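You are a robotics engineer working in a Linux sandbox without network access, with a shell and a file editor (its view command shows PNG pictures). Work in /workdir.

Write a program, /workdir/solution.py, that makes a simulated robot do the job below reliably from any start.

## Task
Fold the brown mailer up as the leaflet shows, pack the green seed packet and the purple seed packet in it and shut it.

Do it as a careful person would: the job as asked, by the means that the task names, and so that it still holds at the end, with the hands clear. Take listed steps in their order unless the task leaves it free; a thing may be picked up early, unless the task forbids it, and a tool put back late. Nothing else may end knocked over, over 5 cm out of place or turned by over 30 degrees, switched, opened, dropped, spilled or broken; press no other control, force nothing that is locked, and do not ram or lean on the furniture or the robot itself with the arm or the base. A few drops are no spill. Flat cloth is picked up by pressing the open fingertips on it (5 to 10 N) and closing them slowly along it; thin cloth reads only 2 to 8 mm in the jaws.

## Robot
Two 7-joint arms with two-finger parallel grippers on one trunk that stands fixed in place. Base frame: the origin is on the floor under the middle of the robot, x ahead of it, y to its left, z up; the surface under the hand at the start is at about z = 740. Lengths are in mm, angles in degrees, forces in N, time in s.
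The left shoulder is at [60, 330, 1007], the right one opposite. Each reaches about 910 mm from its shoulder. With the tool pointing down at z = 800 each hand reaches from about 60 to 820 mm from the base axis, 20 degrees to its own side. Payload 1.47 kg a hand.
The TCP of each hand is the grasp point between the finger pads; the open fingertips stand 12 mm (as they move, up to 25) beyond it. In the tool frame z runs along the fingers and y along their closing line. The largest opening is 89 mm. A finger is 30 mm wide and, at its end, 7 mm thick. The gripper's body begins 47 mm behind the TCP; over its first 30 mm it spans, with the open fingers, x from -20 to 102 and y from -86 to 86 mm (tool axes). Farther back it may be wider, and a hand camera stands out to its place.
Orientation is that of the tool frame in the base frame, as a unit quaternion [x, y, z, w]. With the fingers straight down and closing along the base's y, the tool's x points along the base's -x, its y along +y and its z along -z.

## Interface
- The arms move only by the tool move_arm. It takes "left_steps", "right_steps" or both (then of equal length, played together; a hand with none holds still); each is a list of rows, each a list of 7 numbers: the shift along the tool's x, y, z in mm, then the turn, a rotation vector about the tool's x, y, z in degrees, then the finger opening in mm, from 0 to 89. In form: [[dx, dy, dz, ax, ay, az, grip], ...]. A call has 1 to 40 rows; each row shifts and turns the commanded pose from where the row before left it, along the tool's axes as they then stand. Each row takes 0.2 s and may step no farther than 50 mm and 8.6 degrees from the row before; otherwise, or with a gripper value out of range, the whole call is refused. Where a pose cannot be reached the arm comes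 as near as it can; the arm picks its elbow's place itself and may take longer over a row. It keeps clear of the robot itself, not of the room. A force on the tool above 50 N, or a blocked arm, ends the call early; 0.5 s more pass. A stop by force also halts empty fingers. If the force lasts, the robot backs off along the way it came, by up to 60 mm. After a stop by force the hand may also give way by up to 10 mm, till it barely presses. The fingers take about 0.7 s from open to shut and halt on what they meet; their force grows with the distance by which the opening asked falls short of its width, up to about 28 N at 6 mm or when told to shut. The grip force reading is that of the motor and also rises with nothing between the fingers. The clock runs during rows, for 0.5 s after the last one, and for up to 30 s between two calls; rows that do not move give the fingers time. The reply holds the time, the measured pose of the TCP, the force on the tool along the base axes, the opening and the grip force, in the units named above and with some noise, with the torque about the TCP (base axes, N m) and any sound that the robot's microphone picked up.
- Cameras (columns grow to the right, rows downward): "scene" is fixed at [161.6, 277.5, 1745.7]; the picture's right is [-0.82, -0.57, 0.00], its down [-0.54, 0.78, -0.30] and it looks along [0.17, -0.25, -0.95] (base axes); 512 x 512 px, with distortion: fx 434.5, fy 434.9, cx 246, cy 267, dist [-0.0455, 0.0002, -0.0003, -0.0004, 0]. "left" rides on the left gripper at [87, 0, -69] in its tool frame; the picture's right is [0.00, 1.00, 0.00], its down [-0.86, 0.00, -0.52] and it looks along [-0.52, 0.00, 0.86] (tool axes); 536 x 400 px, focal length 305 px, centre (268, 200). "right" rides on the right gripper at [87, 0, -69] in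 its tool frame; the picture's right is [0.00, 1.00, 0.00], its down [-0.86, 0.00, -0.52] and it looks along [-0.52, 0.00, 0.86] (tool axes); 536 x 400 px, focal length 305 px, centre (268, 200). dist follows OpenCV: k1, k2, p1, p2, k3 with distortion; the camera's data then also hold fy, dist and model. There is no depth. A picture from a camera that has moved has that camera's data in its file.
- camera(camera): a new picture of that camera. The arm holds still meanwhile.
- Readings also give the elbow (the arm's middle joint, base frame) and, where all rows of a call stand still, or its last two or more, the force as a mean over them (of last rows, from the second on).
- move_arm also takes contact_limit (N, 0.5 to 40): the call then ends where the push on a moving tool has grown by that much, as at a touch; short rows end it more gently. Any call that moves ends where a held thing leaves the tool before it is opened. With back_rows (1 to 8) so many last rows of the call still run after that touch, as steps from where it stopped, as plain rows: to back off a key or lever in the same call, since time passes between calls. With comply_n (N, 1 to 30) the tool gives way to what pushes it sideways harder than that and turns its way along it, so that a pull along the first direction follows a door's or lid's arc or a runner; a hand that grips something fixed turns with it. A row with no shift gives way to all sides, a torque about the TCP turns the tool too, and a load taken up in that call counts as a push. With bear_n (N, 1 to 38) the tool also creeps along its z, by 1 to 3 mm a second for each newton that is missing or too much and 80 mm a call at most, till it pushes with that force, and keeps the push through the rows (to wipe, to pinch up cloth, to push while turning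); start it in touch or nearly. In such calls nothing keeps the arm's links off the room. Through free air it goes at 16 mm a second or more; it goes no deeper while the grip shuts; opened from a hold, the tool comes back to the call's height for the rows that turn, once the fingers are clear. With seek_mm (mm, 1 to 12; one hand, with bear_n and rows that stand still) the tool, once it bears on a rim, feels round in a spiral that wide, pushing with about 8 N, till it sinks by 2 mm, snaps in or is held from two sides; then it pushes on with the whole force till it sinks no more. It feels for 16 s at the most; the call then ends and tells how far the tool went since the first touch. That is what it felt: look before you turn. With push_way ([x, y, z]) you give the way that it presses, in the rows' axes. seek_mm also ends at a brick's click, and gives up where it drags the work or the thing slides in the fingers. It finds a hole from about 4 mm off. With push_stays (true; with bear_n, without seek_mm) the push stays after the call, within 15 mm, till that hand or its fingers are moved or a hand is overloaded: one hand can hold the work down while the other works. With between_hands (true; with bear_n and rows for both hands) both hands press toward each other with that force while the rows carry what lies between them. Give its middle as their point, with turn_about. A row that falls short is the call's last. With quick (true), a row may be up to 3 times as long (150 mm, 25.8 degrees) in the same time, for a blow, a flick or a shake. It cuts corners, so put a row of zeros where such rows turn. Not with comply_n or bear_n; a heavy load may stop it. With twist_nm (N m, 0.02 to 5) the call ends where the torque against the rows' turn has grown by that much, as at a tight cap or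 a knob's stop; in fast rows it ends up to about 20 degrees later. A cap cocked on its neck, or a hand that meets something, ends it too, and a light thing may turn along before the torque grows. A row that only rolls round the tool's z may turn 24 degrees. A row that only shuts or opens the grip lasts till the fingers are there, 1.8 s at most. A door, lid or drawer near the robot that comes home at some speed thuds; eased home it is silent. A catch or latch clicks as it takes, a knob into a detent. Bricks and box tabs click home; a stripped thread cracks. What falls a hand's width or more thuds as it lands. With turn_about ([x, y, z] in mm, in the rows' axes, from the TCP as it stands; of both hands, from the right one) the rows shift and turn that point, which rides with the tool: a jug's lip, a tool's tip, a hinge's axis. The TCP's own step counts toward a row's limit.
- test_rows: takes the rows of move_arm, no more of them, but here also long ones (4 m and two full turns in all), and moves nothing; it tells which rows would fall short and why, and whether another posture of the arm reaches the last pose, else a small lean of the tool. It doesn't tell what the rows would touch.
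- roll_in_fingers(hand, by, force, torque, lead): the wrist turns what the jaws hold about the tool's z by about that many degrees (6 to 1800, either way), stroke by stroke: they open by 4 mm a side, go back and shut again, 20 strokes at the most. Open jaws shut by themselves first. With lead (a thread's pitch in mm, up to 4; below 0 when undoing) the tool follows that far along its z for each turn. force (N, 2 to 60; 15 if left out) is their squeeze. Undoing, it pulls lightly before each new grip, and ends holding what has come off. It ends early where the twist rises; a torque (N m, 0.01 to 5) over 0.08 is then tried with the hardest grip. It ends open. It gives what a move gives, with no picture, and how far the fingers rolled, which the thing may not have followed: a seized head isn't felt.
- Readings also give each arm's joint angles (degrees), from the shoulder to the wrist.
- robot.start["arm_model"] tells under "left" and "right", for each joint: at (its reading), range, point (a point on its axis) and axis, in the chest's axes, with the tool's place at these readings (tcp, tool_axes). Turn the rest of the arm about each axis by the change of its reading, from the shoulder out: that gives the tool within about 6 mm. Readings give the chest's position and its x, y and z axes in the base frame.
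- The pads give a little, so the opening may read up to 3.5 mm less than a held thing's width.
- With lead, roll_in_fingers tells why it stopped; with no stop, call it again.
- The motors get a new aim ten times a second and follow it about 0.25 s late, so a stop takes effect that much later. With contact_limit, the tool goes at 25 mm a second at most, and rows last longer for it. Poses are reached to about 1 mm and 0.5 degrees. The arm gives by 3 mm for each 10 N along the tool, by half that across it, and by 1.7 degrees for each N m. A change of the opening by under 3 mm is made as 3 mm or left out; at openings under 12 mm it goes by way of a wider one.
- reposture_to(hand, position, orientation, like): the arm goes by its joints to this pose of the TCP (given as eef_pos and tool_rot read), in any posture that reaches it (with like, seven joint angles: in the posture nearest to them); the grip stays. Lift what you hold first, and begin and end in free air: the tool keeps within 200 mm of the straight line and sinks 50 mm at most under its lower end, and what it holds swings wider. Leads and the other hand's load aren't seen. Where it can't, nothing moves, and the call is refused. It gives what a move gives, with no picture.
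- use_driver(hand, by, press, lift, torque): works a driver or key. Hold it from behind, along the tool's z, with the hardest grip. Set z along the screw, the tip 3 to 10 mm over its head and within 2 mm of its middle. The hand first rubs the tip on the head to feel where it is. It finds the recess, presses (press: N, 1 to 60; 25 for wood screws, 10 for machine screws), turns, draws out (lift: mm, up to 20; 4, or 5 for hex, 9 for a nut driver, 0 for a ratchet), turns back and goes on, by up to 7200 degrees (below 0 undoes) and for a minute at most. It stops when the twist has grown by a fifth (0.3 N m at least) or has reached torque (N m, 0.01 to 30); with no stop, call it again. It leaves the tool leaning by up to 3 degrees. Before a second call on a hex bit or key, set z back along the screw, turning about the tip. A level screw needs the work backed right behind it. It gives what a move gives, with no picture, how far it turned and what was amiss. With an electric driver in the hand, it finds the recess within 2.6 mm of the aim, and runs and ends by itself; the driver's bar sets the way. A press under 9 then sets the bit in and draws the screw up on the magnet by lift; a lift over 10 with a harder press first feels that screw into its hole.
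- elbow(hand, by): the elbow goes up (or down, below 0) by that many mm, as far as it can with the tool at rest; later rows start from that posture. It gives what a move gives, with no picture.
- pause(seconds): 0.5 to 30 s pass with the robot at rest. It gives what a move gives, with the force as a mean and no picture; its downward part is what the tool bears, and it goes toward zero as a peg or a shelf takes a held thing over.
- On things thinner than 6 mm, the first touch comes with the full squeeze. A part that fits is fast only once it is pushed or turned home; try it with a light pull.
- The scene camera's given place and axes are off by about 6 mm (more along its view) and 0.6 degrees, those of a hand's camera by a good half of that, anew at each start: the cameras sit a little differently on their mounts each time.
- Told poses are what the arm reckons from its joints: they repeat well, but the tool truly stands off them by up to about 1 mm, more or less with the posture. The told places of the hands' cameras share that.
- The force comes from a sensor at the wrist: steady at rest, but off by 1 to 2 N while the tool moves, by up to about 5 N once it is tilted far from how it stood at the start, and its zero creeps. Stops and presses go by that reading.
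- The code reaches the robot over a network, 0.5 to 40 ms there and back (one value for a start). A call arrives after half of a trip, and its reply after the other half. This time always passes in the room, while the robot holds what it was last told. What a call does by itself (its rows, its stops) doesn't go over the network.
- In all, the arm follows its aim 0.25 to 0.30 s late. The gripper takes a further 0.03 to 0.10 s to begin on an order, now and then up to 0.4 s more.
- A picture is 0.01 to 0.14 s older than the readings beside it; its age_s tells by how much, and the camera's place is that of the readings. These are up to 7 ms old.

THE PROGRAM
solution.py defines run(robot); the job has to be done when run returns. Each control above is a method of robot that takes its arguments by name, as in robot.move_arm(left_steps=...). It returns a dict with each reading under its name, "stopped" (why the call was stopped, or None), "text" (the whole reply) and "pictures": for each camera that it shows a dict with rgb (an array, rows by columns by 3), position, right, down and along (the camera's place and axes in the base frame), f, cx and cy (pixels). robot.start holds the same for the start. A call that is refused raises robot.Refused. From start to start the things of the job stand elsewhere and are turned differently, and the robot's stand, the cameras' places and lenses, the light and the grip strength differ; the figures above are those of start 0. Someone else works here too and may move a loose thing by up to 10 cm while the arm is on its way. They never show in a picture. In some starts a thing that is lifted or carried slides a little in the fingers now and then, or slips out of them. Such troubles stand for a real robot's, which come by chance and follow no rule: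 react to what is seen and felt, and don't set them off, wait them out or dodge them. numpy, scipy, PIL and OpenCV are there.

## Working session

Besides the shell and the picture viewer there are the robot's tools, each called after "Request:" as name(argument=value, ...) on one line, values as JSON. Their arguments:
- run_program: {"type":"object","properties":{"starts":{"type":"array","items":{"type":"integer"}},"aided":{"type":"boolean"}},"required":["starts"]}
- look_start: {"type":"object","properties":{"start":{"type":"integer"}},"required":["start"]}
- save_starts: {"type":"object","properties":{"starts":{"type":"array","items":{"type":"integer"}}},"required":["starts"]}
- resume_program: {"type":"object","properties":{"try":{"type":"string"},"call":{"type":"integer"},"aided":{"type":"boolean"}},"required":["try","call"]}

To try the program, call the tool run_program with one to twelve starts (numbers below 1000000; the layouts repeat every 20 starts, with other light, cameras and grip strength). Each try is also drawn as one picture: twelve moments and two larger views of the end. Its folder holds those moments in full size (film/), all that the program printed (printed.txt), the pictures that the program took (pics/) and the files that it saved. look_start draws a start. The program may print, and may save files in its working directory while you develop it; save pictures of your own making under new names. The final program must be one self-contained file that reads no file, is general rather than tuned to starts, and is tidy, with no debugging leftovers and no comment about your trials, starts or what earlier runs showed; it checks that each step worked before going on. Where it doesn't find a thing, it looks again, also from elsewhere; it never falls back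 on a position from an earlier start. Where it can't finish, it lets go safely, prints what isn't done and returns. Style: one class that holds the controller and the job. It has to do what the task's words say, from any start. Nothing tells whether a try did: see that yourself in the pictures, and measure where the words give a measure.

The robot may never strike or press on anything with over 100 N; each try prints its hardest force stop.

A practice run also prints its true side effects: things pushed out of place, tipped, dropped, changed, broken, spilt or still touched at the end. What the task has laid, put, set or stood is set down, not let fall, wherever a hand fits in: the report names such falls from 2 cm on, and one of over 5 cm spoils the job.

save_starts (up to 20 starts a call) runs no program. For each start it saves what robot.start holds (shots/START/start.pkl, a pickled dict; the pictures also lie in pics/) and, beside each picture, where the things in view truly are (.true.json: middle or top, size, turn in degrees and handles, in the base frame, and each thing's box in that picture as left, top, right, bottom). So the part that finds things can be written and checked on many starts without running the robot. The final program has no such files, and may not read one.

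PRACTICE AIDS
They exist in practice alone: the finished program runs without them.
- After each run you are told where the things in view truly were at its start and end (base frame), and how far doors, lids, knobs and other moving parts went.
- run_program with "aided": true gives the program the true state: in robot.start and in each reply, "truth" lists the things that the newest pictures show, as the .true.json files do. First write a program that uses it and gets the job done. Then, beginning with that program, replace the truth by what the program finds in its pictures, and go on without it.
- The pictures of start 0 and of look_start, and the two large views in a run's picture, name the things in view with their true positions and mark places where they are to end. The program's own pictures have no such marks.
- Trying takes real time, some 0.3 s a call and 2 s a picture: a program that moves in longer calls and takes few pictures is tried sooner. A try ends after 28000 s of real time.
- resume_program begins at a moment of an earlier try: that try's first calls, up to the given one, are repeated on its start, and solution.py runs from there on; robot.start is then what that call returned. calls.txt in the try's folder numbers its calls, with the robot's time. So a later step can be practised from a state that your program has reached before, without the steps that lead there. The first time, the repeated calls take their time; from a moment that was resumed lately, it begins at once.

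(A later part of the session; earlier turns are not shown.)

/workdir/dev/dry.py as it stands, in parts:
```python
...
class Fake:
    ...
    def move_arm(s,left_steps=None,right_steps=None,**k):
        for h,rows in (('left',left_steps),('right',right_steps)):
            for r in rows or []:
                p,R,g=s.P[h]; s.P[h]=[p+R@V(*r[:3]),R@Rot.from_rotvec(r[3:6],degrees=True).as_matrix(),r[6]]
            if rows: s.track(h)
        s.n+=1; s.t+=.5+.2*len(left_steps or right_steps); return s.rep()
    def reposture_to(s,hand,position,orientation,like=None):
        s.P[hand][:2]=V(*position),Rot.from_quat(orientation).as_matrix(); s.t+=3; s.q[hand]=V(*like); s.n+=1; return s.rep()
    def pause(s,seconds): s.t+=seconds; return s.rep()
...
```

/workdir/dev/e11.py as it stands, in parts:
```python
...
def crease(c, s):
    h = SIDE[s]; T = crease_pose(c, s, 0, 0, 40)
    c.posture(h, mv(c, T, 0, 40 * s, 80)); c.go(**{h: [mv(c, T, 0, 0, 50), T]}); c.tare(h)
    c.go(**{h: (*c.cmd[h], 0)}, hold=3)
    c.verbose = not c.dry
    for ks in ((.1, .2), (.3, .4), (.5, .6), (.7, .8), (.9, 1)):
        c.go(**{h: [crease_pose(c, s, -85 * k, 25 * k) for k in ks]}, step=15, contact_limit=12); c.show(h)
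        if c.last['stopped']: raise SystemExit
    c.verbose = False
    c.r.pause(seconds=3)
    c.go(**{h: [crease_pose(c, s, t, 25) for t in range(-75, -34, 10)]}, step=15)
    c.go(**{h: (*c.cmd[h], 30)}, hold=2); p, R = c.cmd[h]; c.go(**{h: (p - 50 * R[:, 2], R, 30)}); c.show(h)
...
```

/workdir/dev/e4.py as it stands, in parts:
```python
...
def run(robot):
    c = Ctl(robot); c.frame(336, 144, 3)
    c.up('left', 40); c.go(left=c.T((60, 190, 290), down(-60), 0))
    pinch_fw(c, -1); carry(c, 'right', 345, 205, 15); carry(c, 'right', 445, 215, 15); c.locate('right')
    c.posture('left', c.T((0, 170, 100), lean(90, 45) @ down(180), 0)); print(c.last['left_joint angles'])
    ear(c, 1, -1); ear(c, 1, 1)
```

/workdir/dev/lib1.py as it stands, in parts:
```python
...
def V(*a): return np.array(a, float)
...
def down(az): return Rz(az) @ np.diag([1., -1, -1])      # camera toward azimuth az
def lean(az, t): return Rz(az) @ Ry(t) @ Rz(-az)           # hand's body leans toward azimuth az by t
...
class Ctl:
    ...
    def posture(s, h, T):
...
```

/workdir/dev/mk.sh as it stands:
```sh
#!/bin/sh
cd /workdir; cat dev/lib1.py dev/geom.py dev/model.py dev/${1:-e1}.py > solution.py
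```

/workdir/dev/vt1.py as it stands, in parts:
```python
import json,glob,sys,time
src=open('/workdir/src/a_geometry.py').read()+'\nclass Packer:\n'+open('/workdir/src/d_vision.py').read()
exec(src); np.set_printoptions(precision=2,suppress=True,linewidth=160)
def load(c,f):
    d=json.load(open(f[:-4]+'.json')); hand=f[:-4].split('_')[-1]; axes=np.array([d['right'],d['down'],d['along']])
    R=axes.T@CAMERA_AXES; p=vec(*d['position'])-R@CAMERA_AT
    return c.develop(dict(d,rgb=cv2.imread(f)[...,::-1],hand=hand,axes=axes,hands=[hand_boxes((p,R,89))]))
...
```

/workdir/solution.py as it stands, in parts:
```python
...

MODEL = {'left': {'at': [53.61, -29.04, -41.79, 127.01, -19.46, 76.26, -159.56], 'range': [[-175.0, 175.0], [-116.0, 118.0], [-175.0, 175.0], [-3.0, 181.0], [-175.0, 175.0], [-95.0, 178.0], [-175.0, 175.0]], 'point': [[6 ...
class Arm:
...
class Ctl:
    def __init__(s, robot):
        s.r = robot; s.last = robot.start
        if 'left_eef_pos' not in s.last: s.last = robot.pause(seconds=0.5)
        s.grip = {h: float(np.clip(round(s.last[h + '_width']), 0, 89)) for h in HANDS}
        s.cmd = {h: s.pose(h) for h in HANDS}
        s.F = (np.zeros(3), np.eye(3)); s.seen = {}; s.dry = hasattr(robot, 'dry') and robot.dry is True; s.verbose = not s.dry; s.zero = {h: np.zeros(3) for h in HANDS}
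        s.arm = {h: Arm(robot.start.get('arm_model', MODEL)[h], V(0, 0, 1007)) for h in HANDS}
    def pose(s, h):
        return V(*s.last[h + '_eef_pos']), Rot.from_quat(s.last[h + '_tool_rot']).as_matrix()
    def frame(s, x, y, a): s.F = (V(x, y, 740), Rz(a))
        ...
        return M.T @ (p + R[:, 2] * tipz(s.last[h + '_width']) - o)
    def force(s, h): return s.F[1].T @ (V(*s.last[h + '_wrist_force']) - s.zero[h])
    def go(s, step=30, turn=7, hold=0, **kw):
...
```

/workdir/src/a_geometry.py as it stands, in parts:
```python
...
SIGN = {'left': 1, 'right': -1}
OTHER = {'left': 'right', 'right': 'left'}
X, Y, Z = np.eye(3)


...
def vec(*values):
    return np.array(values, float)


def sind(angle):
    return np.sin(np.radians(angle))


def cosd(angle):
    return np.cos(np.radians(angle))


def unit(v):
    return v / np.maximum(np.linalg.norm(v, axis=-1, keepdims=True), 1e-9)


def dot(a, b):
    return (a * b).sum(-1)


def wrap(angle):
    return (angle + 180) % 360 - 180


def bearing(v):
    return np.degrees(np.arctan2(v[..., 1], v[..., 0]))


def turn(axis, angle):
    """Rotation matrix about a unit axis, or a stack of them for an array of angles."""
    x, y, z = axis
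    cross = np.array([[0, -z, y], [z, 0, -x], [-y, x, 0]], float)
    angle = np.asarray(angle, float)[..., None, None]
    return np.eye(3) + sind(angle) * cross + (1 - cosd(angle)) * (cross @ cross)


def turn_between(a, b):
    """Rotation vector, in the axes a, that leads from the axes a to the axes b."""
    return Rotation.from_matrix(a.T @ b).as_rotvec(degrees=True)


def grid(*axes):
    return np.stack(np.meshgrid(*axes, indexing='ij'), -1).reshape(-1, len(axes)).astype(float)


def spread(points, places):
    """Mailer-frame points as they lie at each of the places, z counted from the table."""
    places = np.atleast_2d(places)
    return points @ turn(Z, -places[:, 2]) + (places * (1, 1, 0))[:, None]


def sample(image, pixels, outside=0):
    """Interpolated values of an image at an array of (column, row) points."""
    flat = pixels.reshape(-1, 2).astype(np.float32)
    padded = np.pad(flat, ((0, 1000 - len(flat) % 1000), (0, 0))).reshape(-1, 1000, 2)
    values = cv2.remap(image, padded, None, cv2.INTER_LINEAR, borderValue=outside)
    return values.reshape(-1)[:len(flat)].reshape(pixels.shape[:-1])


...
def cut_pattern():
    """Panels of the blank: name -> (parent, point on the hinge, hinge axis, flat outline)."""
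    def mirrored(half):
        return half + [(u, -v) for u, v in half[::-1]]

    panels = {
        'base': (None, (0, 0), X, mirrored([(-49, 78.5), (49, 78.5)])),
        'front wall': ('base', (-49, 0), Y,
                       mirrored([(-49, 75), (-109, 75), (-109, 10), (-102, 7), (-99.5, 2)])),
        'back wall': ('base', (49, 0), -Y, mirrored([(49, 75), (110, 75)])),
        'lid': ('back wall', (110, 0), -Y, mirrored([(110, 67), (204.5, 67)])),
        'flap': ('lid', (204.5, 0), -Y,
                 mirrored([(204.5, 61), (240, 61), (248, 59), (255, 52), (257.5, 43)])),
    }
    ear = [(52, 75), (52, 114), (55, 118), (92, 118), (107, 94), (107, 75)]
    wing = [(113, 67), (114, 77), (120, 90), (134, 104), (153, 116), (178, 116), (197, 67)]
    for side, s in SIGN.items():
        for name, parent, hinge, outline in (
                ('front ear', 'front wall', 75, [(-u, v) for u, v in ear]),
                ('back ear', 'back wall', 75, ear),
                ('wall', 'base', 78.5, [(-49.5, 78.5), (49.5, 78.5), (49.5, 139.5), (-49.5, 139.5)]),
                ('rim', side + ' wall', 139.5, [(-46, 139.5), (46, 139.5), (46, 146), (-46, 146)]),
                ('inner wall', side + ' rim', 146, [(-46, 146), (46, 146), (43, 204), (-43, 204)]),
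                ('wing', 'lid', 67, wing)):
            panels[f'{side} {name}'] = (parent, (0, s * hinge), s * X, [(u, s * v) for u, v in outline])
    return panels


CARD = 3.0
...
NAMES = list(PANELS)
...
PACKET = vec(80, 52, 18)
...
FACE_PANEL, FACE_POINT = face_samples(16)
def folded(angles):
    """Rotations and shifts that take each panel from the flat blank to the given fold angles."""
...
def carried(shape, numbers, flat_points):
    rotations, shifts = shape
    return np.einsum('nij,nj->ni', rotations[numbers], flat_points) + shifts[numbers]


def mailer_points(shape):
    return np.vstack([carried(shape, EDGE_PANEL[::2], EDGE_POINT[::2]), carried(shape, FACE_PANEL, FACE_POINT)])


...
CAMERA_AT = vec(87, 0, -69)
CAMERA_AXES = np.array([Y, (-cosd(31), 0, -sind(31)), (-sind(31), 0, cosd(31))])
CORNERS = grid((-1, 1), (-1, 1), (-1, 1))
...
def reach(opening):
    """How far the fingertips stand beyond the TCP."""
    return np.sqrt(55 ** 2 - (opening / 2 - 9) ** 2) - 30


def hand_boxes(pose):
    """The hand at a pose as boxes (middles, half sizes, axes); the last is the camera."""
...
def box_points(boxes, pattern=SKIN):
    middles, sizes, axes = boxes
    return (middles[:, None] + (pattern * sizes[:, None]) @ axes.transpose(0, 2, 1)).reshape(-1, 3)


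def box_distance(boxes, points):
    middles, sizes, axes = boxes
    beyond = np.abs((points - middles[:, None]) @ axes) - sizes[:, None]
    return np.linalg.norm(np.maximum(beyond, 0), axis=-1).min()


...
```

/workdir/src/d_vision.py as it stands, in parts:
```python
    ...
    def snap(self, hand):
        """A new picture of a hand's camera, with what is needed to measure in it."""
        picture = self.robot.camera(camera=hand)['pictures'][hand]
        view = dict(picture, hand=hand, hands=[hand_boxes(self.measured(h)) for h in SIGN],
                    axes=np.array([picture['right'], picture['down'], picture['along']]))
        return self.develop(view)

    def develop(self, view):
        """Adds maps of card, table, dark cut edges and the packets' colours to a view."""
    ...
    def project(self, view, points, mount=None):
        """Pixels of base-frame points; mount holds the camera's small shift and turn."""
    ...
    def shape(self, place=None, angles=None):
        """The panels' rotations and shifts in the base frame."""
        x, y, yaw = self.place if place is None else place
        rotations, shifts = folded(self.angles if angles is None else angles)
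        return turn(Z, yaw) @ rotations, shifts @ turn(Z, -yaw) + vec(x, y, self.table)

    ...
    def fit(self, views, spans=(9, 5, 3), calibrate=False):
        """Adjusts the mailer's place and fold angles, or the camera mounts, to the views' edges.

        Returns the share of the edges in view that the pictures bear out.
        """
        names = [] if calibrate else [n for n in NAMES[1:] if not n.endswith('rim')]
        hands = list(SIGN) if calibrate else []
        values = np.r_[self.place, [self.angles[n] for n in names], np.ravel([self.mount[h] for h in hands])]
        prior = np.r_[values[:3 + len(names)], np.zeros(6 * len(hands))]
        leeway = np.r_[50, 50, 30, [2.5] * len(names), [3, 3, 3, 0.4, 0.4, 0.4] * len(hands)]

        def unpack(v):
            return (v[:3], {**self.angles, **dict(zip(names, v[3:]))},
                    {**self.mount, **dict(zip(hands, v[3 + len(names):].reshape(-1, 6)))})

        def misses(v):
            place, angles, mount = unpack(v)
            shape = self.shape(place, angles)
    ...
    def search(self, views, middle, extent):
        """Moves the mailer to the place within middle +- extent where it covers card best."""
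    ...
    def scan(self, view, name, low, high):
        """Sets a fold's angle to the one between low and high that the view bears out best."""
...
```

```bash
cd /workdir; cat runs/*/printed.txt | grep -o -E "(stopped in row.*|> .*)" | sed -E 's/[0-9.]+/N/g' | cut -c1-200 | sort | uniq -c | sort -rn | head -20
python - <<'E'
s=open('/workdir/src/a_geometry.py').read()
s=s.replace("(-109, 10), (-102, 7), (-99.5, 2)","(-109, 10.5), (-101.5, 7.5), (-99, 2)")
s=s.replace("(204.5, 61), (240, 61), (248, 59), (255, 52), (257.5, 43)","(204.5, 62), (239, 62), (248, 59), (254.5, 51.5), (257.5, 42)")
s=s.replace("(52, 114), (55, 118), (92, 118), (107, 94), (107, 75)","(52, 115), (55, 119), (91.5, 119), (106.5, 93), (107, 75)")
s=s.replace("(114, 77), (120, 90), (134, 104), (153, 116), (178, 116), (197, 67)","(113.5, 77), (119.5, 90), (133, 104.5), (151, 118), (178.5, 118), (197, 67)")
s=s.replace("[(-49.5, 78.5), (49.5, 78.5), (49.5, 139.5), (-49.5, 139.5)]","[(-50, 78.5), (50, 78.5), (50, 139.5), (-50, 139.5)]")
open('/workdir/src/a_geometry.py','w').write(s)
s=open('/workdir/src/d_vision.py').read()
s=s.replace("[3, 3, 3, 0.4, 0.4, 0.4]","[3, 3, 6, 0.4, 0.4, 0.4]")
open('/workdir/src/d_vision.py','w').write(s)
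E
python dev/vt1.py | head -8
python - <<'E'
import numpy as np
src=''.join(open(f'/workdir/dev/{n}.py').read() for n in ('lib1','geom','model','e7'))
exec(src)
for k in KA: print(k,key(*k,45,0))
for k in KB: print(k,key(*k))
E
cat > dev/e13.py <<'E'
def run(robot):
    c = Ctl(robot); c.verbose = False
    c.posture('left', (V(330, 480, 1080), down(0), 89))
    h = 'right'
    for y in (-150, 0, 120):
      for z, l in ((800, 0), (800, 20), (960, 0), (900, 20)):
        R = lean(180, l) @ down(45); p = V(400, y, z + 150)
        c.posture(h, (p, R, 89))
        rows = [[*map(float, R.T @ V(0, 0, -150)), 0, 0, 0, 89]] + [[*map(float, R.T @ V(-10, 0, 0)), 0, 0, 0, 89]] * 32
        r = robot.test_rows(right_steps=rows)
        print(y, z, l, r['text'][:170].replace('\n', ' '))
E
sh dev/mk.sh e13
```

```text
      6 stopped in row N (left hand): the force on the tool passed its limit a
      5 > right hand out of reach, approached as far as the arm can: row N (row N: the arm is stretched; short by N mm and N degrees)
      4 stopped in row N (right hand): the held thing left the tool; the comma
      2 > right hand out of reach, approached as far as the arm can: row N (row N: the arm would meet the robot's body; short by N mm and N degrees)
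      2 > heard: click
      1 stopped in row N (right hand): the force on the tool passed its limit at N N (the readin
      1 stopped in row N (right hand): the arm was blocked; the commanded pose
      1 stopped in row N (right hand): the arm was blocked (forearm on something outside); the commanded pose is now the measured one []
      1 stopped in row N (right hand): the arm was blocked (forearm on something outside); the commanded pose is now the measured one
      1 stopped in row N (left hand): the held thing left the tool; the commanded pose is now the 
      1 stopped in row N (left hand): the held thing left the tool; the comman
      1 > right hand out of reach, approached as far as the arm can: row N (row N: joint N at its end (N is at the shoulder); short by N mm and N degrees)
      1 > left hand out of reach, approached as far as the arm can: row N (row N: the arm would meet the robot's body; short by N mm and N degrees)
(470, 44, 61) [460.  55.  60.] 1.0
   0.94 [469.81  45.2   60.83] [ 0.22  1.12  2.27 -0.22 -0.46  0.43] [-1.04 -1.87 -0.18  0.09  0.14  0.16] 1.3
(499, 180, 42) [495. 185.  42.] 0.9
   0.97 [498.75 180.9   41.86] [ 0.66 -3.43 -8.63 -0.07  0.25 -0.06] [-5.33 -1.83  1.27 -0.44  0.14 -0.28] 1.2
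(348, 59, -11) [345.  60.  -9.] 0.8
   0.98 [348.94  58.65 -10.89] [ 2.48  2.62 -5.95 -0.26 -0.26  0.08] [ 2.79  1.01  2.34 -0.28 -0.04 -0.04] 1.1
(486, 199, -30) [485. 200. -30.] 0.8
   0.9 [484.62 198.87 -30.24] [-0.76  0.05 -6.28 -0.17  0.    0.02] [-4.2   0.14  2.39 -0.27  0.28  0.2 ] 1.1
(25, 15, 40) (array([177.1,  47.9]), 45, 0)
(45, 15, 40) (array([152.6,  80.4]), 45, 0)
(65, 15, 40) (array([117.4, 101.6]), 45, 0)
(85, 15, 38) (array([ 80.1, 106.7]), 45, 0)
(90, 35, 38) (array([ 56.4, 101. ]), 45, 0)
(90, 60, 38) (array([44.3, 90.4]), 45, 0)
(90, 85, 38) (array([36.9, 77.9]), 45, 0)
(90, 100, 38) (array([34.5, 69.1]), 45, 0)
(55, 45, 35, 0, 60) (array([117.7,  93.8]), 0, 60)
(70, 60, 35, 0, 60) (array([78.6, 94.5]), 0, 60)
(85, 75, 35, 0, 66) (array([48.3, 82.1]), 0, 66)
(90, 92, 35, 0, 66) (array([38.8, 67.4]), 0, 66)
(90, 108, 36, 0, 60) (array([38.3, 57.5]), 0, 60)
(90, 120, 40, 0, 46) (array([36.7, 48.3]), 0, 46)
(90, 132, 44, -2) (array([37.6, 38.2]), -2, np.float64(40.80295684530097))
(90, 145, 47, -5) (array([42.2, 28.1]), -5, np.float64(38.24889655807455))
(90, 158, 48, -7) (array([50.3, 20.8]), -7, np.float64(32.227433903191944))
```

Request:
run_program(starts=[2])

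```text
start 2: the program ran to its end; ended at 25 s after 25 calls; force stops 0; side effects: none; picture: runs/040_start2/film.png
truly, at the start (base frame, mm): brown mailer middle [457.0, 101.0, 741.0], turned -64.0 degrees; seed packet middle [386.0, -119.0, 749.0], turned -129.0 degrees; brown mailer inside top [460.0, 102.0, 743.0], turned -64.0 degrees; seed packet middle [605.0, -161.0, 749.0], turned 127.0 degrees; drive brush middle [536.0, -273.0, 769.0], turned -90.0 degrees; brown mailer left back ear middle [485.0, 221.0, 741.0], turned to 0.0 degrees (shut 90.0, open 0.0); brown mailer left lid wing middle [560.0, 249.0, 741.0], turned to 0.0 degrees (shut 90.0, open 0.0); brown mailer left outer wall middle [409.0, 199.0, 741.0], turned to -0.0 degrees (shut 90.0, open 0.0); brown mailer back wall middle [528.0, 135.0, 741.0], turned to -0.0 degrees (shut 90.0, open 0.0); brown mailer left wall top middle [395.0, 229.0, 741.0], turned to -0.0 degrees (shut 90.0, open 0.0); brown mailer lid middle [598.0, 169.0, 741.0], turned to -0.0 degrees (shut 90.0, open 0.0); short brush middle [520.0, -341.0, 769.0], turned -90.0 degrees; brown mailer left inner wall middle [380.0, 259.0, 741.0], turned to -0.0 degrees (shut 90.0, open 0.0); roller rest middle [520.0, -306.0, 747.0], turned -90.0 degrees; divider middle [495.0, 411.0, 789.0], turned 0.0 degrees; brown mailer left front ear middle [345.0, 154.0, 741.0], turned to -0.0 degrees (shut 90.0, open 0.0)
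truly, at the end (base frame, mm): brown mailer middle [457.0, 101.0, 741.0], turned -64.0 degrees; seed packet middle [386.0, -119.0, 749.0], turned -129.0 degrees; brown mailer inside top [460.0, 102.0, 743.0], turned -64.0 degrees; seed packet middle [605.0, -161.0, 749.0], turned 127.0 degrees; brown mailer front wall middle [385.0, 66.0, 741.0], turned to 0.0 degrees (shut 90.0, open 0.0); brown mailer left front ear middle [345.0, 154.0, 741.0], turned to -0.0 degrees (shut 90.0, open 0.0); brown mailer left outer wall middle [409.0, 199.0, 741.0], turned to -0.0 degrees (shut 90.0, open 0.0); brown mailer left wall top middle [395.0, 229.0, 741.0], turned to -0.0 degrees (shut 90.0, open 0.0); brown mailer back wall middle [528.0, 135.0, 741.0], turned to -0.0 degrees (shut 90.0, open 0.0); brown mailer left back ear middle [485.0, 221.0, 741.0], turned to 0.0 degrees (shut 90.0, open 0.0); brown mailer left inner wall middle [380.0, 259.0, 741.0], turned to -0.0 degrees (shut 90.0, open 0.0); brown mailer right front ear middle [428.0, -20.0, 741.0], turned to -0.0 degrees (shut 90.0, open 0.0); divider middle [495.0, 411.0, 789.0], turned 0.0 degrees; brown mailer right outer wall middle [504.0, 2.0, 741.0], turned to -0.0 degrees (shut 90.0, open 0.0); short slat middle [495.0, 479.0, 770.0], turned 0.0 degrees; short slat middle [495.0, 513.0, 770.0], turned 0.0 degrees
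truly, parts that move: brown mailer left back ear turns from 90 (shut) to 0 (open) degrees: 0 at the start, 0 to 0 on the way, 0 at the end; brown mailer left lid wing turns from 90 (shut) to 0 (open) degrees: 0 at the start, 0 to 0 on the way, 0 at the end; brown mailer left outer wall turns from 90 (shut) to 0 (open) degrees: -0 at the start, -0 to -0 on the way, -0 at the end; brown mailer back wall turns from 90 (shut) to 0 (open) degrees: -0 at the start, -0 to -0 on the way, -0 at the end; brown mailer left wall top turns from 90 (shut) to 0 (open) degrees: -0 at the start, -0 to -0 on the way, -0 at the end; brown mailer lid turns from 90 (shut) to 0 (open) degrees: -0 at the start, -0 to -0 on the way, -0 at the end; brown mailer left inner wall turns from 90 (shut) to 0 (open) degrees: -0 at the start, -0 to -0 on the way, -0 at the end; brown mailer left front ear turns from 90 (shut) to 0 (open) degrees: -0 at the start, -0 to -0 on the way, -0 at the end
-150 800 0 every row is in reach
-150 800 20 every row is in reach
-150 960 0 every row is in reach
-150 900 20 every row is in reach
0 800 0 every row is in reach
0 800 20 every row is in reach
0 960 0 every row is in reach
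0 900 20 every row is in reach
120 800 0 every row is in reach
120 800 20 every row is in reach
120 960 0 every row is in reach
120 900 20 right hand would fall short: row 33 (row 33: the arm would meet the other arm; short by 4.0 mm and 0.0 degrees; no clear posture reaches the last pose from here; it does
```

```bash
cd /workdir; cat > src/b_poses.py <<'E'


# ------------------------------------------------------------------------------ hand poses

def down(azimuth):
    """Tool axes with the fingers straight down and the camera on the side of the azimuth."""
    return turn(Z, azimuth) @ np.diag([1.0, -1.0, -1.0])


def lean(azimuth, tilt):
    """Rotation that leans the hand's body toward the azimuth."""
    return turn((-sind(azimuth), cosd(azimuth), 0), tilt)


def tips_at(point, axes, opening=0, toward=None, out=0):
    """Pose with the middle of the fingertips at a point.

    With toward, it is the tip of the finger that lies that way, out mm behind its pad.
    """
    aside = 0 if toward is None else (opening / 2 + out) * np.sign(axes[:, 1] @ toward)
    return vec(*point) - axes @ vec(0, aside, reach(opening)), axes, opening


def lowest_tip(pose):
    """The middle of the lowest edge of the fingertips."""
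    position, axes, opening = pose
    corners = position + grid((-15, 15), (-opening / 2 - 5, opening / 2 + 5), [reach(opening)]) @ axes.T
    return corners[corners[:, 2] < corners[:, 2].min() + 2].mean(0)


def pressing(point, axes, opening):
    return vec(*point) - lowest_tip((np.zeros(3), axes, opening)), axes, opening


def moved(pose, shift):
    return pose[0] + shift, pose[1], pose[2]


def opened(pose, opening):
    return pose[0], pose[1], opening


def swung(pose, pivot, rotation):
    return pivot + rotation @ (pose[0] - pivot), rotation @ pose[1], pose[2]


def looking(eye, target, azimuth, opening=0):
    """Pose whose camera looks from eye at target, the picture's top toward the azimuth."""
    along = unit(vec(*target) - eye)
    right = unit(np.cross(along, (cosd(azimuth), sind(azimuth), 0)))
    axes = np.array([right, np.cross(along, right), along]).T @ CAMERA_AXES
    return vec(*eye) - axes @ CAMERA_AT, axes, opening


# Poses in the mailer frame. s is +1 for the left hand or side and -1 for the right.

SLIDE = pressing((0, 0, CARD), down(0), 89)
BASE_HOLD = pressing((42, 0, CARD), lean(0, 45) @ down(0), 89)
FRONT_HINGE = vec(-49, 0, CARD / 2)


def wall_pinch(s):
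    return tips_at((-49, 40 * s, 28), lean(90 * s, 15) @ down(90 * s))


def back_hold(s):
    return pressing((84, 45 * s, CARD), lean(90 * s, 20) @ lean(0, 25) @ down(0), 0)


def side_hold(s):
    return pressing((0, 172 * s, CARD), lean(90 * s, 12) @ down(90 * s), 60)


def rim_hold(s):
    return tips_at((-5, 86.5 * s, 62), lean(90 * s, 20) @ down(90 * s), 60)


def front_bite(s):
    """One pad against the edge of the flat front wall."""
    return tips_at((-109, 30 * s, 0), lean(180, 2.5) @ down(-90 * s), 89, -X)


def front_push(s, angle):
    """One finger driving the front wall over: first by its edge, then on its face."""
    axes = lean(180, 20) @ down(-90 * s)
    along, under = vec(-cosd(angle), 0, sind(angle)), vec(-sind(angle), 0, -cosd(angle))
    hinge = FRONT_HINGE + Y * np.interp(angle, (60, 120), (30 * s, 0))
    if angle < 70:
        return tips_at(hinge + 60 * along + CARD / 2 * under + 12 * axes[:, 2], axes, 50, -X)
    return tips_at(hinge + 47 * along + CARD / 2 * under, axes, 24, -X)


def base_raised(pinch, angle):
    """The pinch on the front wall, with the base swung up about the back wall's crease."""
    shift = 98 * vec(1 - cosd(angle), 0, sind(angle))
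    return moved(swung(pinch, FRONT_HINGE, turn(Y, 0.4 * angle)), shift)


def back_push(s, angle):
    """Shut fingers driving the back wall over: by the wing while the lid is in the way."""
    axes = lean(0, 20) @ down(90 * s)
    along, under = vec(cosd(angle), 0, sind(angle)), vec(sind(angle), 0, -cosd(angle))
    hinge = vec(49, s * np.interp(angle, (110, 130), (95, 0)), CARD / 2) + CARD / 2 * under
    if angle < 72:
        return tips_at(hinge + 143 * along + 20 * axes[:, 2], axes, 0, -X, 12)
    radius = np.interp(angle, (110, 135), (123, 47))
    return tips_at(hinge + radius * along, axes, 0, -X, np.interp(angle, (72, 110), (12, 6)))


def flap_follower(angle, radius):
    """Where a fingertip 30 mm wide is while it swings a flap about an upright crease.

    Returns its distances in from the panel that bears the flap and out from the crease.
    """
    corner = -15 if angle <= 90 else 15
    return (radius * sind(angle) - CARD / 2 * cosd(angle) + corner,
            radius * cosd(angle) + CARD / 2 * sind(angle))


def ear_push(s, end, angle):
    """end is -1 for the front ear and +1 for the back ear."""
    inward, out = flap_follower(angle, 34 if angle <= 90 else np.interp(angle, (135, 155), (20, 30)))
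    return tips_at((end * (49 - inward), s * (79.2 + out), 10), lean(90 * s, 45) @ down(180))


def wing_push(s, angle, lid):
    inward, out = flap_follower(angle, 34)
    give = -5 * cosd(angle) * (angle > 15) - 40 * sind(lid)
    return tips_at((49 - inward + give, s * (70.4 + out), 102), lean(90 * s, 55) @ down(180))


def side_pose(s, v, z, tilt, opening):
    """The tip of the inner finger at (v, z) in the cross-section of a side wall."""
    return tips_at((-16, s * v, z), lean(90 * s, tilt) @ down(180), opening, -s * Y, 3)


def side_sweep(s):
    """Shut fingers go under the inner wall, stand the side up and lay the inner wall over."""
    way = ((220, 26), (187, 26), (177, 48), (152.5, 80.5), (117.5, 101.5), (80, 106.5),
           (56.5, 101), (44.5, 90.5), (37, 78), (34.5, 69))
    return [side_pose(s, v, z, 45, 0) for v, z in way]


def side_roll(s):
    """One finger rolls the inner wall down while the other comes to back the outer wall."""
    way = ((145, 88, 0, 60), (117.5, 94, 0, 60), (78.5, 94.5, 0, 60), (48.5, 82, 0, 66), (39, 67.5, 0, 66),
           (38.5, 57.5, 0, 60), (36.5, 48.5, 0, 46), (37.5, 38, -2, 41), (42, 28, -5, 38), (50.5, 21, -7, 32))
    return [side_pose(s, *point) for point in way]


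def side_clamp(s):
    return [tips_at((-16, s * v, 18), lean(90 * s, tilt) @ down(180)) for v, tilt in ((73.5, -3.5), (75, 0))]


def side_seat(s):
    return tips_at((-10, 74 * s, 64), down(180))


def upright(angle):
    """Direction in the lid's cross-section, leaning from the vertical toward the front."""
    return vec(-sind(angle), 0, cosd(angle))


LID_HINGE = vec(49, 0, 62.5)
LID_LENGTH = 94.5


def flap_pinch(s, lid, tilt, opening=0):
    point = LID_HINGE + LID_LENGTH * upright(lid) + 22 * upright(tilt) + 5 * s * Y
    return tips_at(point, lean(180, tilt) @ down(90 * s), opening)


def lid_push(lid):
    """Shut fingers behind the lid."""
    u, _, z = LID_HINGE + 80 * upright(lid) + CARD / 2 * upright(lid - 90)
    return tips_at((max(u, 50.5 - LID_LENGTH * sind(lid)) + 15.5, 0, z), down(0))


def tuck_grip(s, lid, flap, tilt, radius=35, slack=0):
    """One fingertip on the flap and the other on the lid, so that the opening sets the bend."""
    point = LID_HINGE + LID_LENGTH * upright(lid) + radius * upright(lid + flap) \
        + CARD / 2 * upright(lid + flap - 90)
    normal = upright(lid - 90)
    opening = (CARD / 2 - (point - LID_HINGE) @ normal) / (upright(tilt - 90) @ normal)
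    point = point + slack / 2 * upright(tilt + 90) + 5 * s * Y
    return tips_at(point, lean(180, tilt) @ down(90 * s), min(89, opening + slack), -X)


def tuck_way(s):
    """The flap is bent past the square, so that its end comes down inside the front wall."""
    way = ((33, 76, -14), (37, 89, -5), (42, 102, 3), (47, 113, 10), (53, 117, 15), (59, 116, 18),
           (64, 112, 20, 32))
    return [tuck_grip(s, *point) for point in way]


def lid_press(s, lid, radius, tilt):
    """The back finger on the lid, the front finger clear of the front wall."""
    point = LID_HINGE + radius * upright(lid) + CARD / 2 * upright(lid - 90) + 5 * s * Y
    return tips_at(point, lean(180, tilt) @ down(90 * s), 75, X)


def lid_way(s):
    way = ((66, 50, 20), (70, 55, 14), (76, 65, 7), (83, 75, 0), (88, 80, 0))
    return [lid_press(s, *point) for point in way]


def packet_grip(x, y, yaw, bottom, opening):
    """Fingers on the long sides of a packet; the hand leans toward its camera, clear of the lid."""
    position, axes, _ = tips_at((x, y, bottom + 7), lean(yaw, 15) @ down(yaw), PACKET[1])
    return position, axes, opening


def needs(step, side):
    """What a step asks of the mailer's place, done by the hand on that side.

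    Returns the hands' strokes, and the points under which there has to be table.
    """
    s, other = SIGN[side], OTHER[side]
    pinch, base = (other, [wall_pinch(-s)]), [(-40, -60), (-40, 60), (45, -60), (45, 60)]
    if step == 'front':
        push = [front_bite(s)] + [front_push(s, a) for a in (15, 90, 150)]
        return [(other, [BASE_HOLD]), (side, push)], base + [(-120, 15 * s), (-120, 45 * s)]
    if step == 'back':
        swing = [base_raised(wall_pinch(s), a) for a in (0, 50, 100)]
        push = [back_push(s, a) for a in (25, 70, 110, 145)] + [moved(back_push(s, 100), 70 * X)]
        return ([(side, swing), (side, push), (other, [back_hold(-s)]), (other, [side_hold(-s)])],
                base + [(-35, -175 * s), (35, -175 * s)])
    if step == 'ears':
        return [pinch, (side, [ear_push(s, end, a) for end in (-1, 1) for a in (-50, 0, 165)])], base
    if step == 'side':
        sweep = side_sweep(s)
        return [pinch, (side, [sweep[0], sweep[4], sweep[-1]]), (side, side_roll(s)[::3])], base
    if step == 'wing':
        wing = [moved(wing_push(s, 0, 0), (14, 40 * s, 0)), wing_push(s, 165, 0)]
        return [pinch, (side, wing)], base
    if step == 'lid':
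        wing = [moved(wing_push(s, 0, 0), (14, 40 * s, 0)), wing_push(s, 165, 0)]
        crease = [moved(flap_pinch(s, 0, 0, 40), 50 * Z), flap_pinch(s, -90, 30)]
        push = [moved(lid_push(-42), (12, 0, 70)), lid_push(70)]
        tuck = [tuck_grip(s, 30, 62, -20), tuck_way(s)[-1], lid_way(s)[-1]]
        return [(other, [rim_hold(-s)]), (side, wing), (side, crease), (side, push), (side, tuck)], base
    return [(side, [packet_grip(0, 165 * s, 180, 25, 52), packet_grip(0, 0, 180, 75, 52),
                    packet_grip(0, 0, 180, CARD, 52)])], base


# ------------------------------------------------------------------------- map of the table

CELL = 5
MAP_CORNER = vec(0, -800)
MAP_POINTS = (grid(np.arange(200), np.arange(320)) * CELL + MAP_CORNER).reshape(200, 320, 2)


def map_value(image, points):
    cells = np.round((points[..., :2] - MAP_CORNER) / CELL).astype(int)
    return image[np.clip(cells[..., 0], 0, image.shape[0] - 1), np.clip(cells[..., 1], 0, image.shape[1] - 1)]


def map_of(points):
    image = np.zeros(MAP_POINTS.shape[:2], np.uint8)
    cells = np.round((points[..., :2].reshape(-1, 2) - MAP_CORNER) / CELL).astype(int)
    image[tuple(np.clip(cells, 0, np.array(image.shape) - 1).T)] = 1
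    return image > 0


def distance_to(mask):
    return CELL * cv2.distanceTransform(np.uint8(~mask), cv2.DIST_L2, 5)


def packet_points(place):
    return spread(grid(np.linspace(-40, 40, 17), np.linspace(-26, 26, 11), [PACKET[2]]), place)[0]
E
cat > src/c_motion.py <<'E'


class Packer:
    """The controller and the job. A step that doesn't work out raises RuntimeError."""

    def __init__(self, robot):
        self.robot = robot
        self.reading = robot.start
        self.arms = {hand: self.read_arm(hand) for hand in SIGN}
        self.aim = {hand: self.measured(hand) for hand in SIGN}
        self.zero = {hand: np.zeros(3) for hand in SIGN}
        self.duty = dict.fromkeys(SIGN)
        self.load = dict.fromkeys(SIGN)
        self.clicks = 0
        self.white = {hand: np.ones(3) for hand in SIGN}
        self.mount = {hand: np.zeros(6) for hand in SIGN}
        self.table = 740.0
        self.survey_views = []
        self.blocked = np.ones(MAP_POINTS.shape[:2], bool)
        self.support = ~self.blocked
        self.heights = np.full(self.blocked.shape, 120.0)
        self.place = None
        self.angles = dict.fromkeys(NAMES, 0.0)
        self.packets = {}
        self.packed = []
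        self.done = set()

    # ------------------------------------------------------------------------- kinematics

    def read_arm(self, hand):
        model = self.robot.start['arm_model'][hand]
        chest, axes = vec(*self.robot.start['chest position']), np.array(self.robot.start['chest axes'])
        return dict(at=vec(*model['at']), range=np.array(model['range']),
                    point=np.array(model['point']) @ axes + chest, axis=unit(np.array(model['axis']) @ axes),
                    tcp=vec(*model['tcp']) @ axes + chest, tool=(np.array(model['tool_axes']) @ axes).T)

    def forward(self, hand, joints):
        """TCPs, tool axes, and points and directions of the joints' axes, for rows of joint angles."""
        arm = self.arms[hand]
        rotation, shift = np.tile(np.eye(3), (len(joints), 1, 1)), np.zeros((len(joints), 3))
        points, axes = [], []
        for point, axis, angle in zip(arm['point'], arm['axis'], (joints - arm['at']).T):
            points.append(rotation @ point + shift)
            axes.append(rotation @ axis)
            rotation = rotation @ turn(axis, angle)
            shift = points[-1] - rotation @ point
        return rotation @ arm['tcp'] + shift, rotation @ arm['tool'], np.stack(points, 1), np.stack(axes, 1)

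    def solve(self, hand, positions, tools):
        """Joint angles with the elbow up for rows of tool poses, and the degrees they have to spare."""
        arm = self.arms[hand]
        joints = np.tile(vec(0, 0, 0, 110, 0, 70, 0), (len(positions), 1))
        joints[:, 0] = bearing(positions - 250 * tools[:, :, 2] - arm['point'][0]) * np.sign(arm['axis'][0, 2])
        _, now, _, axes = self.forward(hand, joints)
        joints[:, 6] = np.degrees(np.arctan2(dot(np.cross(now[:, :, 0], tools[:, :, 0]), axes[:, 6]),
                                             dot(now[:, :, 0], tools[:, :, 0])))
        used = [0, 1, 3, 4, 5, 6]
        for _ in range(16):
            tcp, now, points, axes = self.forward(hand, joints)
            miss = np.c_[(positions - tcp) / 300, Rotation.from_matrix(tools @ now.transpose(0, 2, 1)).as_rotvec()]
            slopes = np.concatenate([np.cross(axes, tcp[:, None] - points) / 300, axes], 2)[:, used]
            change = np.degrees(np.linalg.solve(slopes @ slopes.transpose(0, 2, 1) + 1e-3 * np.eye(6),
                                                slopes @ miss[..., None])[..., 0])
            joints[:, used] += change * np.minimum(1, 20 / (np.abs(change).max(1, keepdims=True) + 1e-9))
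        joints[:, 6] = wrap(joints[:, 6])
        # The elbow must not come straight, nor the wrist in line with the forearm.
        low = np.maximum(arm['range'][:, 0], (-180, -180, -180, 22, -180, 5, -180))
        spare = np.minimum(joints - low, arm['range'][:, 1] - joints).min(1)
        wrist_out = np.linalg.norm((points[:, 4:] - arm['point'][0])[..., :2], axis=-1).min(1)
        sound = (np.linalg.norm(miss, axis=1) < 0.01) & (wrist_out > 150) & (points[:, 4:, 0].min(1) > 60)
        return joints, np.where(sound, spare, -1)

    def spare(self, hand, poses):
        return self.solve(hand, np.array([p[0] for p in poses]), np.array([p[1] for p in poses]))[1]

    def joints(self, hand):
        return vec(*self.reading[hand + '_joint angles'])

    def forearm(self, hand, joints):
        """Points along the forearm and the wrist, for rows of joint angles."""
        points = self.forward(hand, joints)[2]
        shares = np.linspace(0.2, 1, 5)[:, None]
        return np.concatenate([points[:, 3:4] + shares * (points[:, 4:5] - points[:, 3:4]), points[:, 6:]], 1)

    # ----------------------------------------------------------------------------- moving

    def measured(self, hand):
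        return (vec(*self.reading[hand + '_eef_pos']), Rotation.from_quat(self.reading[hand + '_tool_rot']).as_matrix(),
                float(np.clip(self.reading[hand + '_width'], 0, 89)))

    def world(self, pose, place=None):
        x, y, yaw = self.place if place is None else place
        return moved(swung(pose, np.zeros(3), turn(Z, yaw)), (x, y, self.table))

    def local(self, pose):
        x, y, yaw = self.place
        return swung(moved(pose, -vec(x, y, self.table)), np.zeros(3), turn(Z, -yaw))

    def tare(self, hand):
        self.zero[hand] = vec(*self.reading[hand + '_wrist_force'])

    def force(self, hand):
        """The force on a hand since it was tared, in the mailer's axes."""
        return turn(Z, -self.place[2]) @ (vec(*self.reading[hand + '_wrist_force']) - self.zero[hand])

    def move(self, paths, step=30, sweep=8, rest=0, limit=None):
        """Leads hands together through base-frame poses. False if a push of limit N ended it."""
        ends = {hand: [self.aim[hand]] for hand in paths}
        for goals in zip(*paths.values()):
            legs = [(way, way[-1], goal, turn_between(way[-1][1], goal[1])) for way, goal in zip(ends.values(), goals)]
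            count = int(max(max(np.linalg.norm(goal[0] - start[0]) / step, np.linalg.norm(twist) / sweep)
                            for _, start, goal, twist in legs) - 1e-6) + 1
            for way, start, goal, twist in legs:
                way += [(start[0] + k * (goal[0] - start[0]),
                         start[1] @ Rotation.from_rotvec(k * twist, degrees=True).as_matrix(), goal[2])
                        for k in np.arange(1, count + 1) / count]
        ends = {hand: way[1:] + way[-1:] * rest for hand, way in ends.items()}
        options = {} if limit is None else {'contact_limit': limit}
        while any(ends.values()):
            rows = {}
            for hand, way in ends.items():
                rows[hand + '_steps'] = [
                    [*map(float, a[1].T @ (b[0] - a[0])), *map(float, turn_between(a[1], b[1])), float(b[2])]
                    for a, b in zip([self.aim[hand]] + way, way[:40])]
            self.reading = self.robot.move_arm(**rows, **options)
            self.clicks += 'click' in self.reading['text']
            stopped, short = self.reading['stopped'], 'out of reach' in self.reading['text']
            played = 40
            if stopped:
                hand, way = next(iter(ends.items()))
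                played = np.argmin([np.linalg.norm(pose[0] - self.measured(hand)[0]) for pose in way[:40]])
            for hand, way in ends.items():
                self.aim[hand] = way[:played + bool(stopped)][-1]
                if stopped or short:
                    self.aim[hand] = opened(self.measured(hand), self.aim[hand][2])
                ends[hand] = way[played:]
            if short:
                raise RuntimeError('a pose is out of reach')
            if stopped and 'held thing left' in stopped:
                if any(self.load[hand] for hand in paths):
                    raise RuntimeError('the packet slipped out of the fingers')
            elif stopped and limit and 'blocked' not in stopped and 'passed its limit' not in stopped:
                return False
            elif stopped:
                raise RuntimeError(stopped)
        return True

    def go(self, hand, poses, **options):
        """Leads a hand through mailer-frame poses."""
        return self.move({hand: [self.world(pose) for pose in poses]}, **options)

    def ease(self, hand, poses, limit=12, **options):
        """The same, where nothing should resist."""
        if not self.go(hand, poses, limit=limit, **options):
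            raise RuntimeError(f'the {hand} hand met something in its way')

    def nudge(self, hand, shift, **options):
        return self.go(hand, [moved(self.local(self.aim[hand]), shift)], **options)

    def set_grip(self, hand, opening):
        self.move({hand: [opened(self.aim[hand], opening)]}, rest=3)
        return self.reading[hand + '_width']

    def bear(self, hand, push, level=True):
        """Creeps until the hand presses down with that force; with level, without a side force."""
        give = vec(0.15 * level, 0.15 * level, 0.28)
        for _ in range(8):
            miss = push * Z - self.force(hand)
            if abs(miss[2]) < max(1, 0.15 * push) and np.abs(miss * give).max() < 0.7:
                return
            self.nudge(hand, np.clip(-give * miss, -4, 4))
        if abs(push - self.force(hand)[2]) > max(2, 0.4 * push):
            raise RuntimeError(f'the {hand} hand found nothing to press on')

    def clearance(self, hand, poses):
        """Distance of the hand at base-frame poses from the mailer, the other arm and the room."""
        other = OTHER[hand]
        near = box_points(hand_boxes(self.aim[other]))
        if self.place is not None:
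            near = np.vstack([near, mailer_points(self.shape())])
        links = self.forearm(other, self.joints(other)[None])[0]
        joints, spare = self.solve(hand, np.array([p[0] for p in poses]), np.array([p[1] for p in poses]))
        heights, room = self.with_packets(self.heights), []
        for pose, own_links in zip(poses, self.forearm(hand, joints)):
            boxes = hand_boxes(pose)
            if self.load[hand]:
                held = (pose[0] + 17 * pose[1][:, 2], PACKET / 2, pose[1] @ turn(Y, 15))
                boxes = [np.concatenate([part, [extra]]) for part, extra in zip(boxes, held)]
            corners = box_points(boxes, CORNERS)
            room.append(min(box_distance(boxes, near), box_distance(boxes, links) - 45,
                            np.linalg.norm(own_links[:, None] - links, axis=-1).min() - 100,
                            (corners[:, 2] - self.table - map_value(heights, corners)).min()))
        return np.where(spare > 0, room, -1000)

    def route(self, hand, goal):
        """A free way to a base-frame pose, or None. The wrist turns as its joints allow."""
        start, first = self.aim[hand], self.joints(hand)
        last, spare = self.solve(hand, goal[0][None], goal[1][None])
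        margins = self.clearance(hand, [start, goal])
        if spare[0] < 3 or margins[1] < -1:
            return None
        needed = min(12, *(margins[margins > -1000] - 1))
        shares = np.linspace(0, 1, 11)
        tools = self.forward(hand, first + shares[:, None] * (last - first))[1]
        tools = [start[1], *Rotation.from_matrix(tools[1:-1]).as_matrix(), goal[1]]
        for height, aside in ((0, 0), (110, 0), (180, 0), (260, 0), (110, 110), (180, 110), (260, 110),
                              (320, 0), (320, 110), (260, 220)):
            a, b = (p + max(0, self.table + height - p[2]) * Z for p in (start[0], goal[0]))
            bulge = aside * unit((self.arms[hand]['point'][0] - (a + b) / 2) * (0.3, 1, 0))
            way = [(start[0] + k * (a - start[0]), start[1], start[2]) for k in (0.33, 0.66)]
            way += [(a + k * (b - a) + min(1, 4 * k, 4 - 4 * k) * bulge, tool, goal[2] if k else start[2])
                    for k, tool in zip(shares, tools)]
            way += [moved(goal, k * (b - goal[0])) for k in (0.66, 0.33, 0)]
            if self.clearance(hand, way).min() >= needed:
                return [pose for pose, before in zip(way, [start] + way)
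                        if np.linalg.norm(pose[0] - before[0]) > 0.1 or pose[1] is not before[1]] or [goal]
        return None

    def travel(self, hand, *goals):
        """Takes a hand through free air to the first of the base-frame poses that it can get to."""
        for _ in range(2):
            way = next(filter(None, (self.route(hand, goal) for goal in goals)), None)
            if way:
                self.move({hand: way}, step=25 if self.load[hand] else 45, sweep=8.5)
                return self.straighten(hand)
            if self.duty[OTHER[hand]]:
                break
            self.withdraw(OTHER[hand])
        raise RuntimeError(f'the {hand} hand finds no free way')

    def straighten(self, hand):
        """Brings the elbow back up if it has wandered."""
        position, axes, _ = self.aim[hand]
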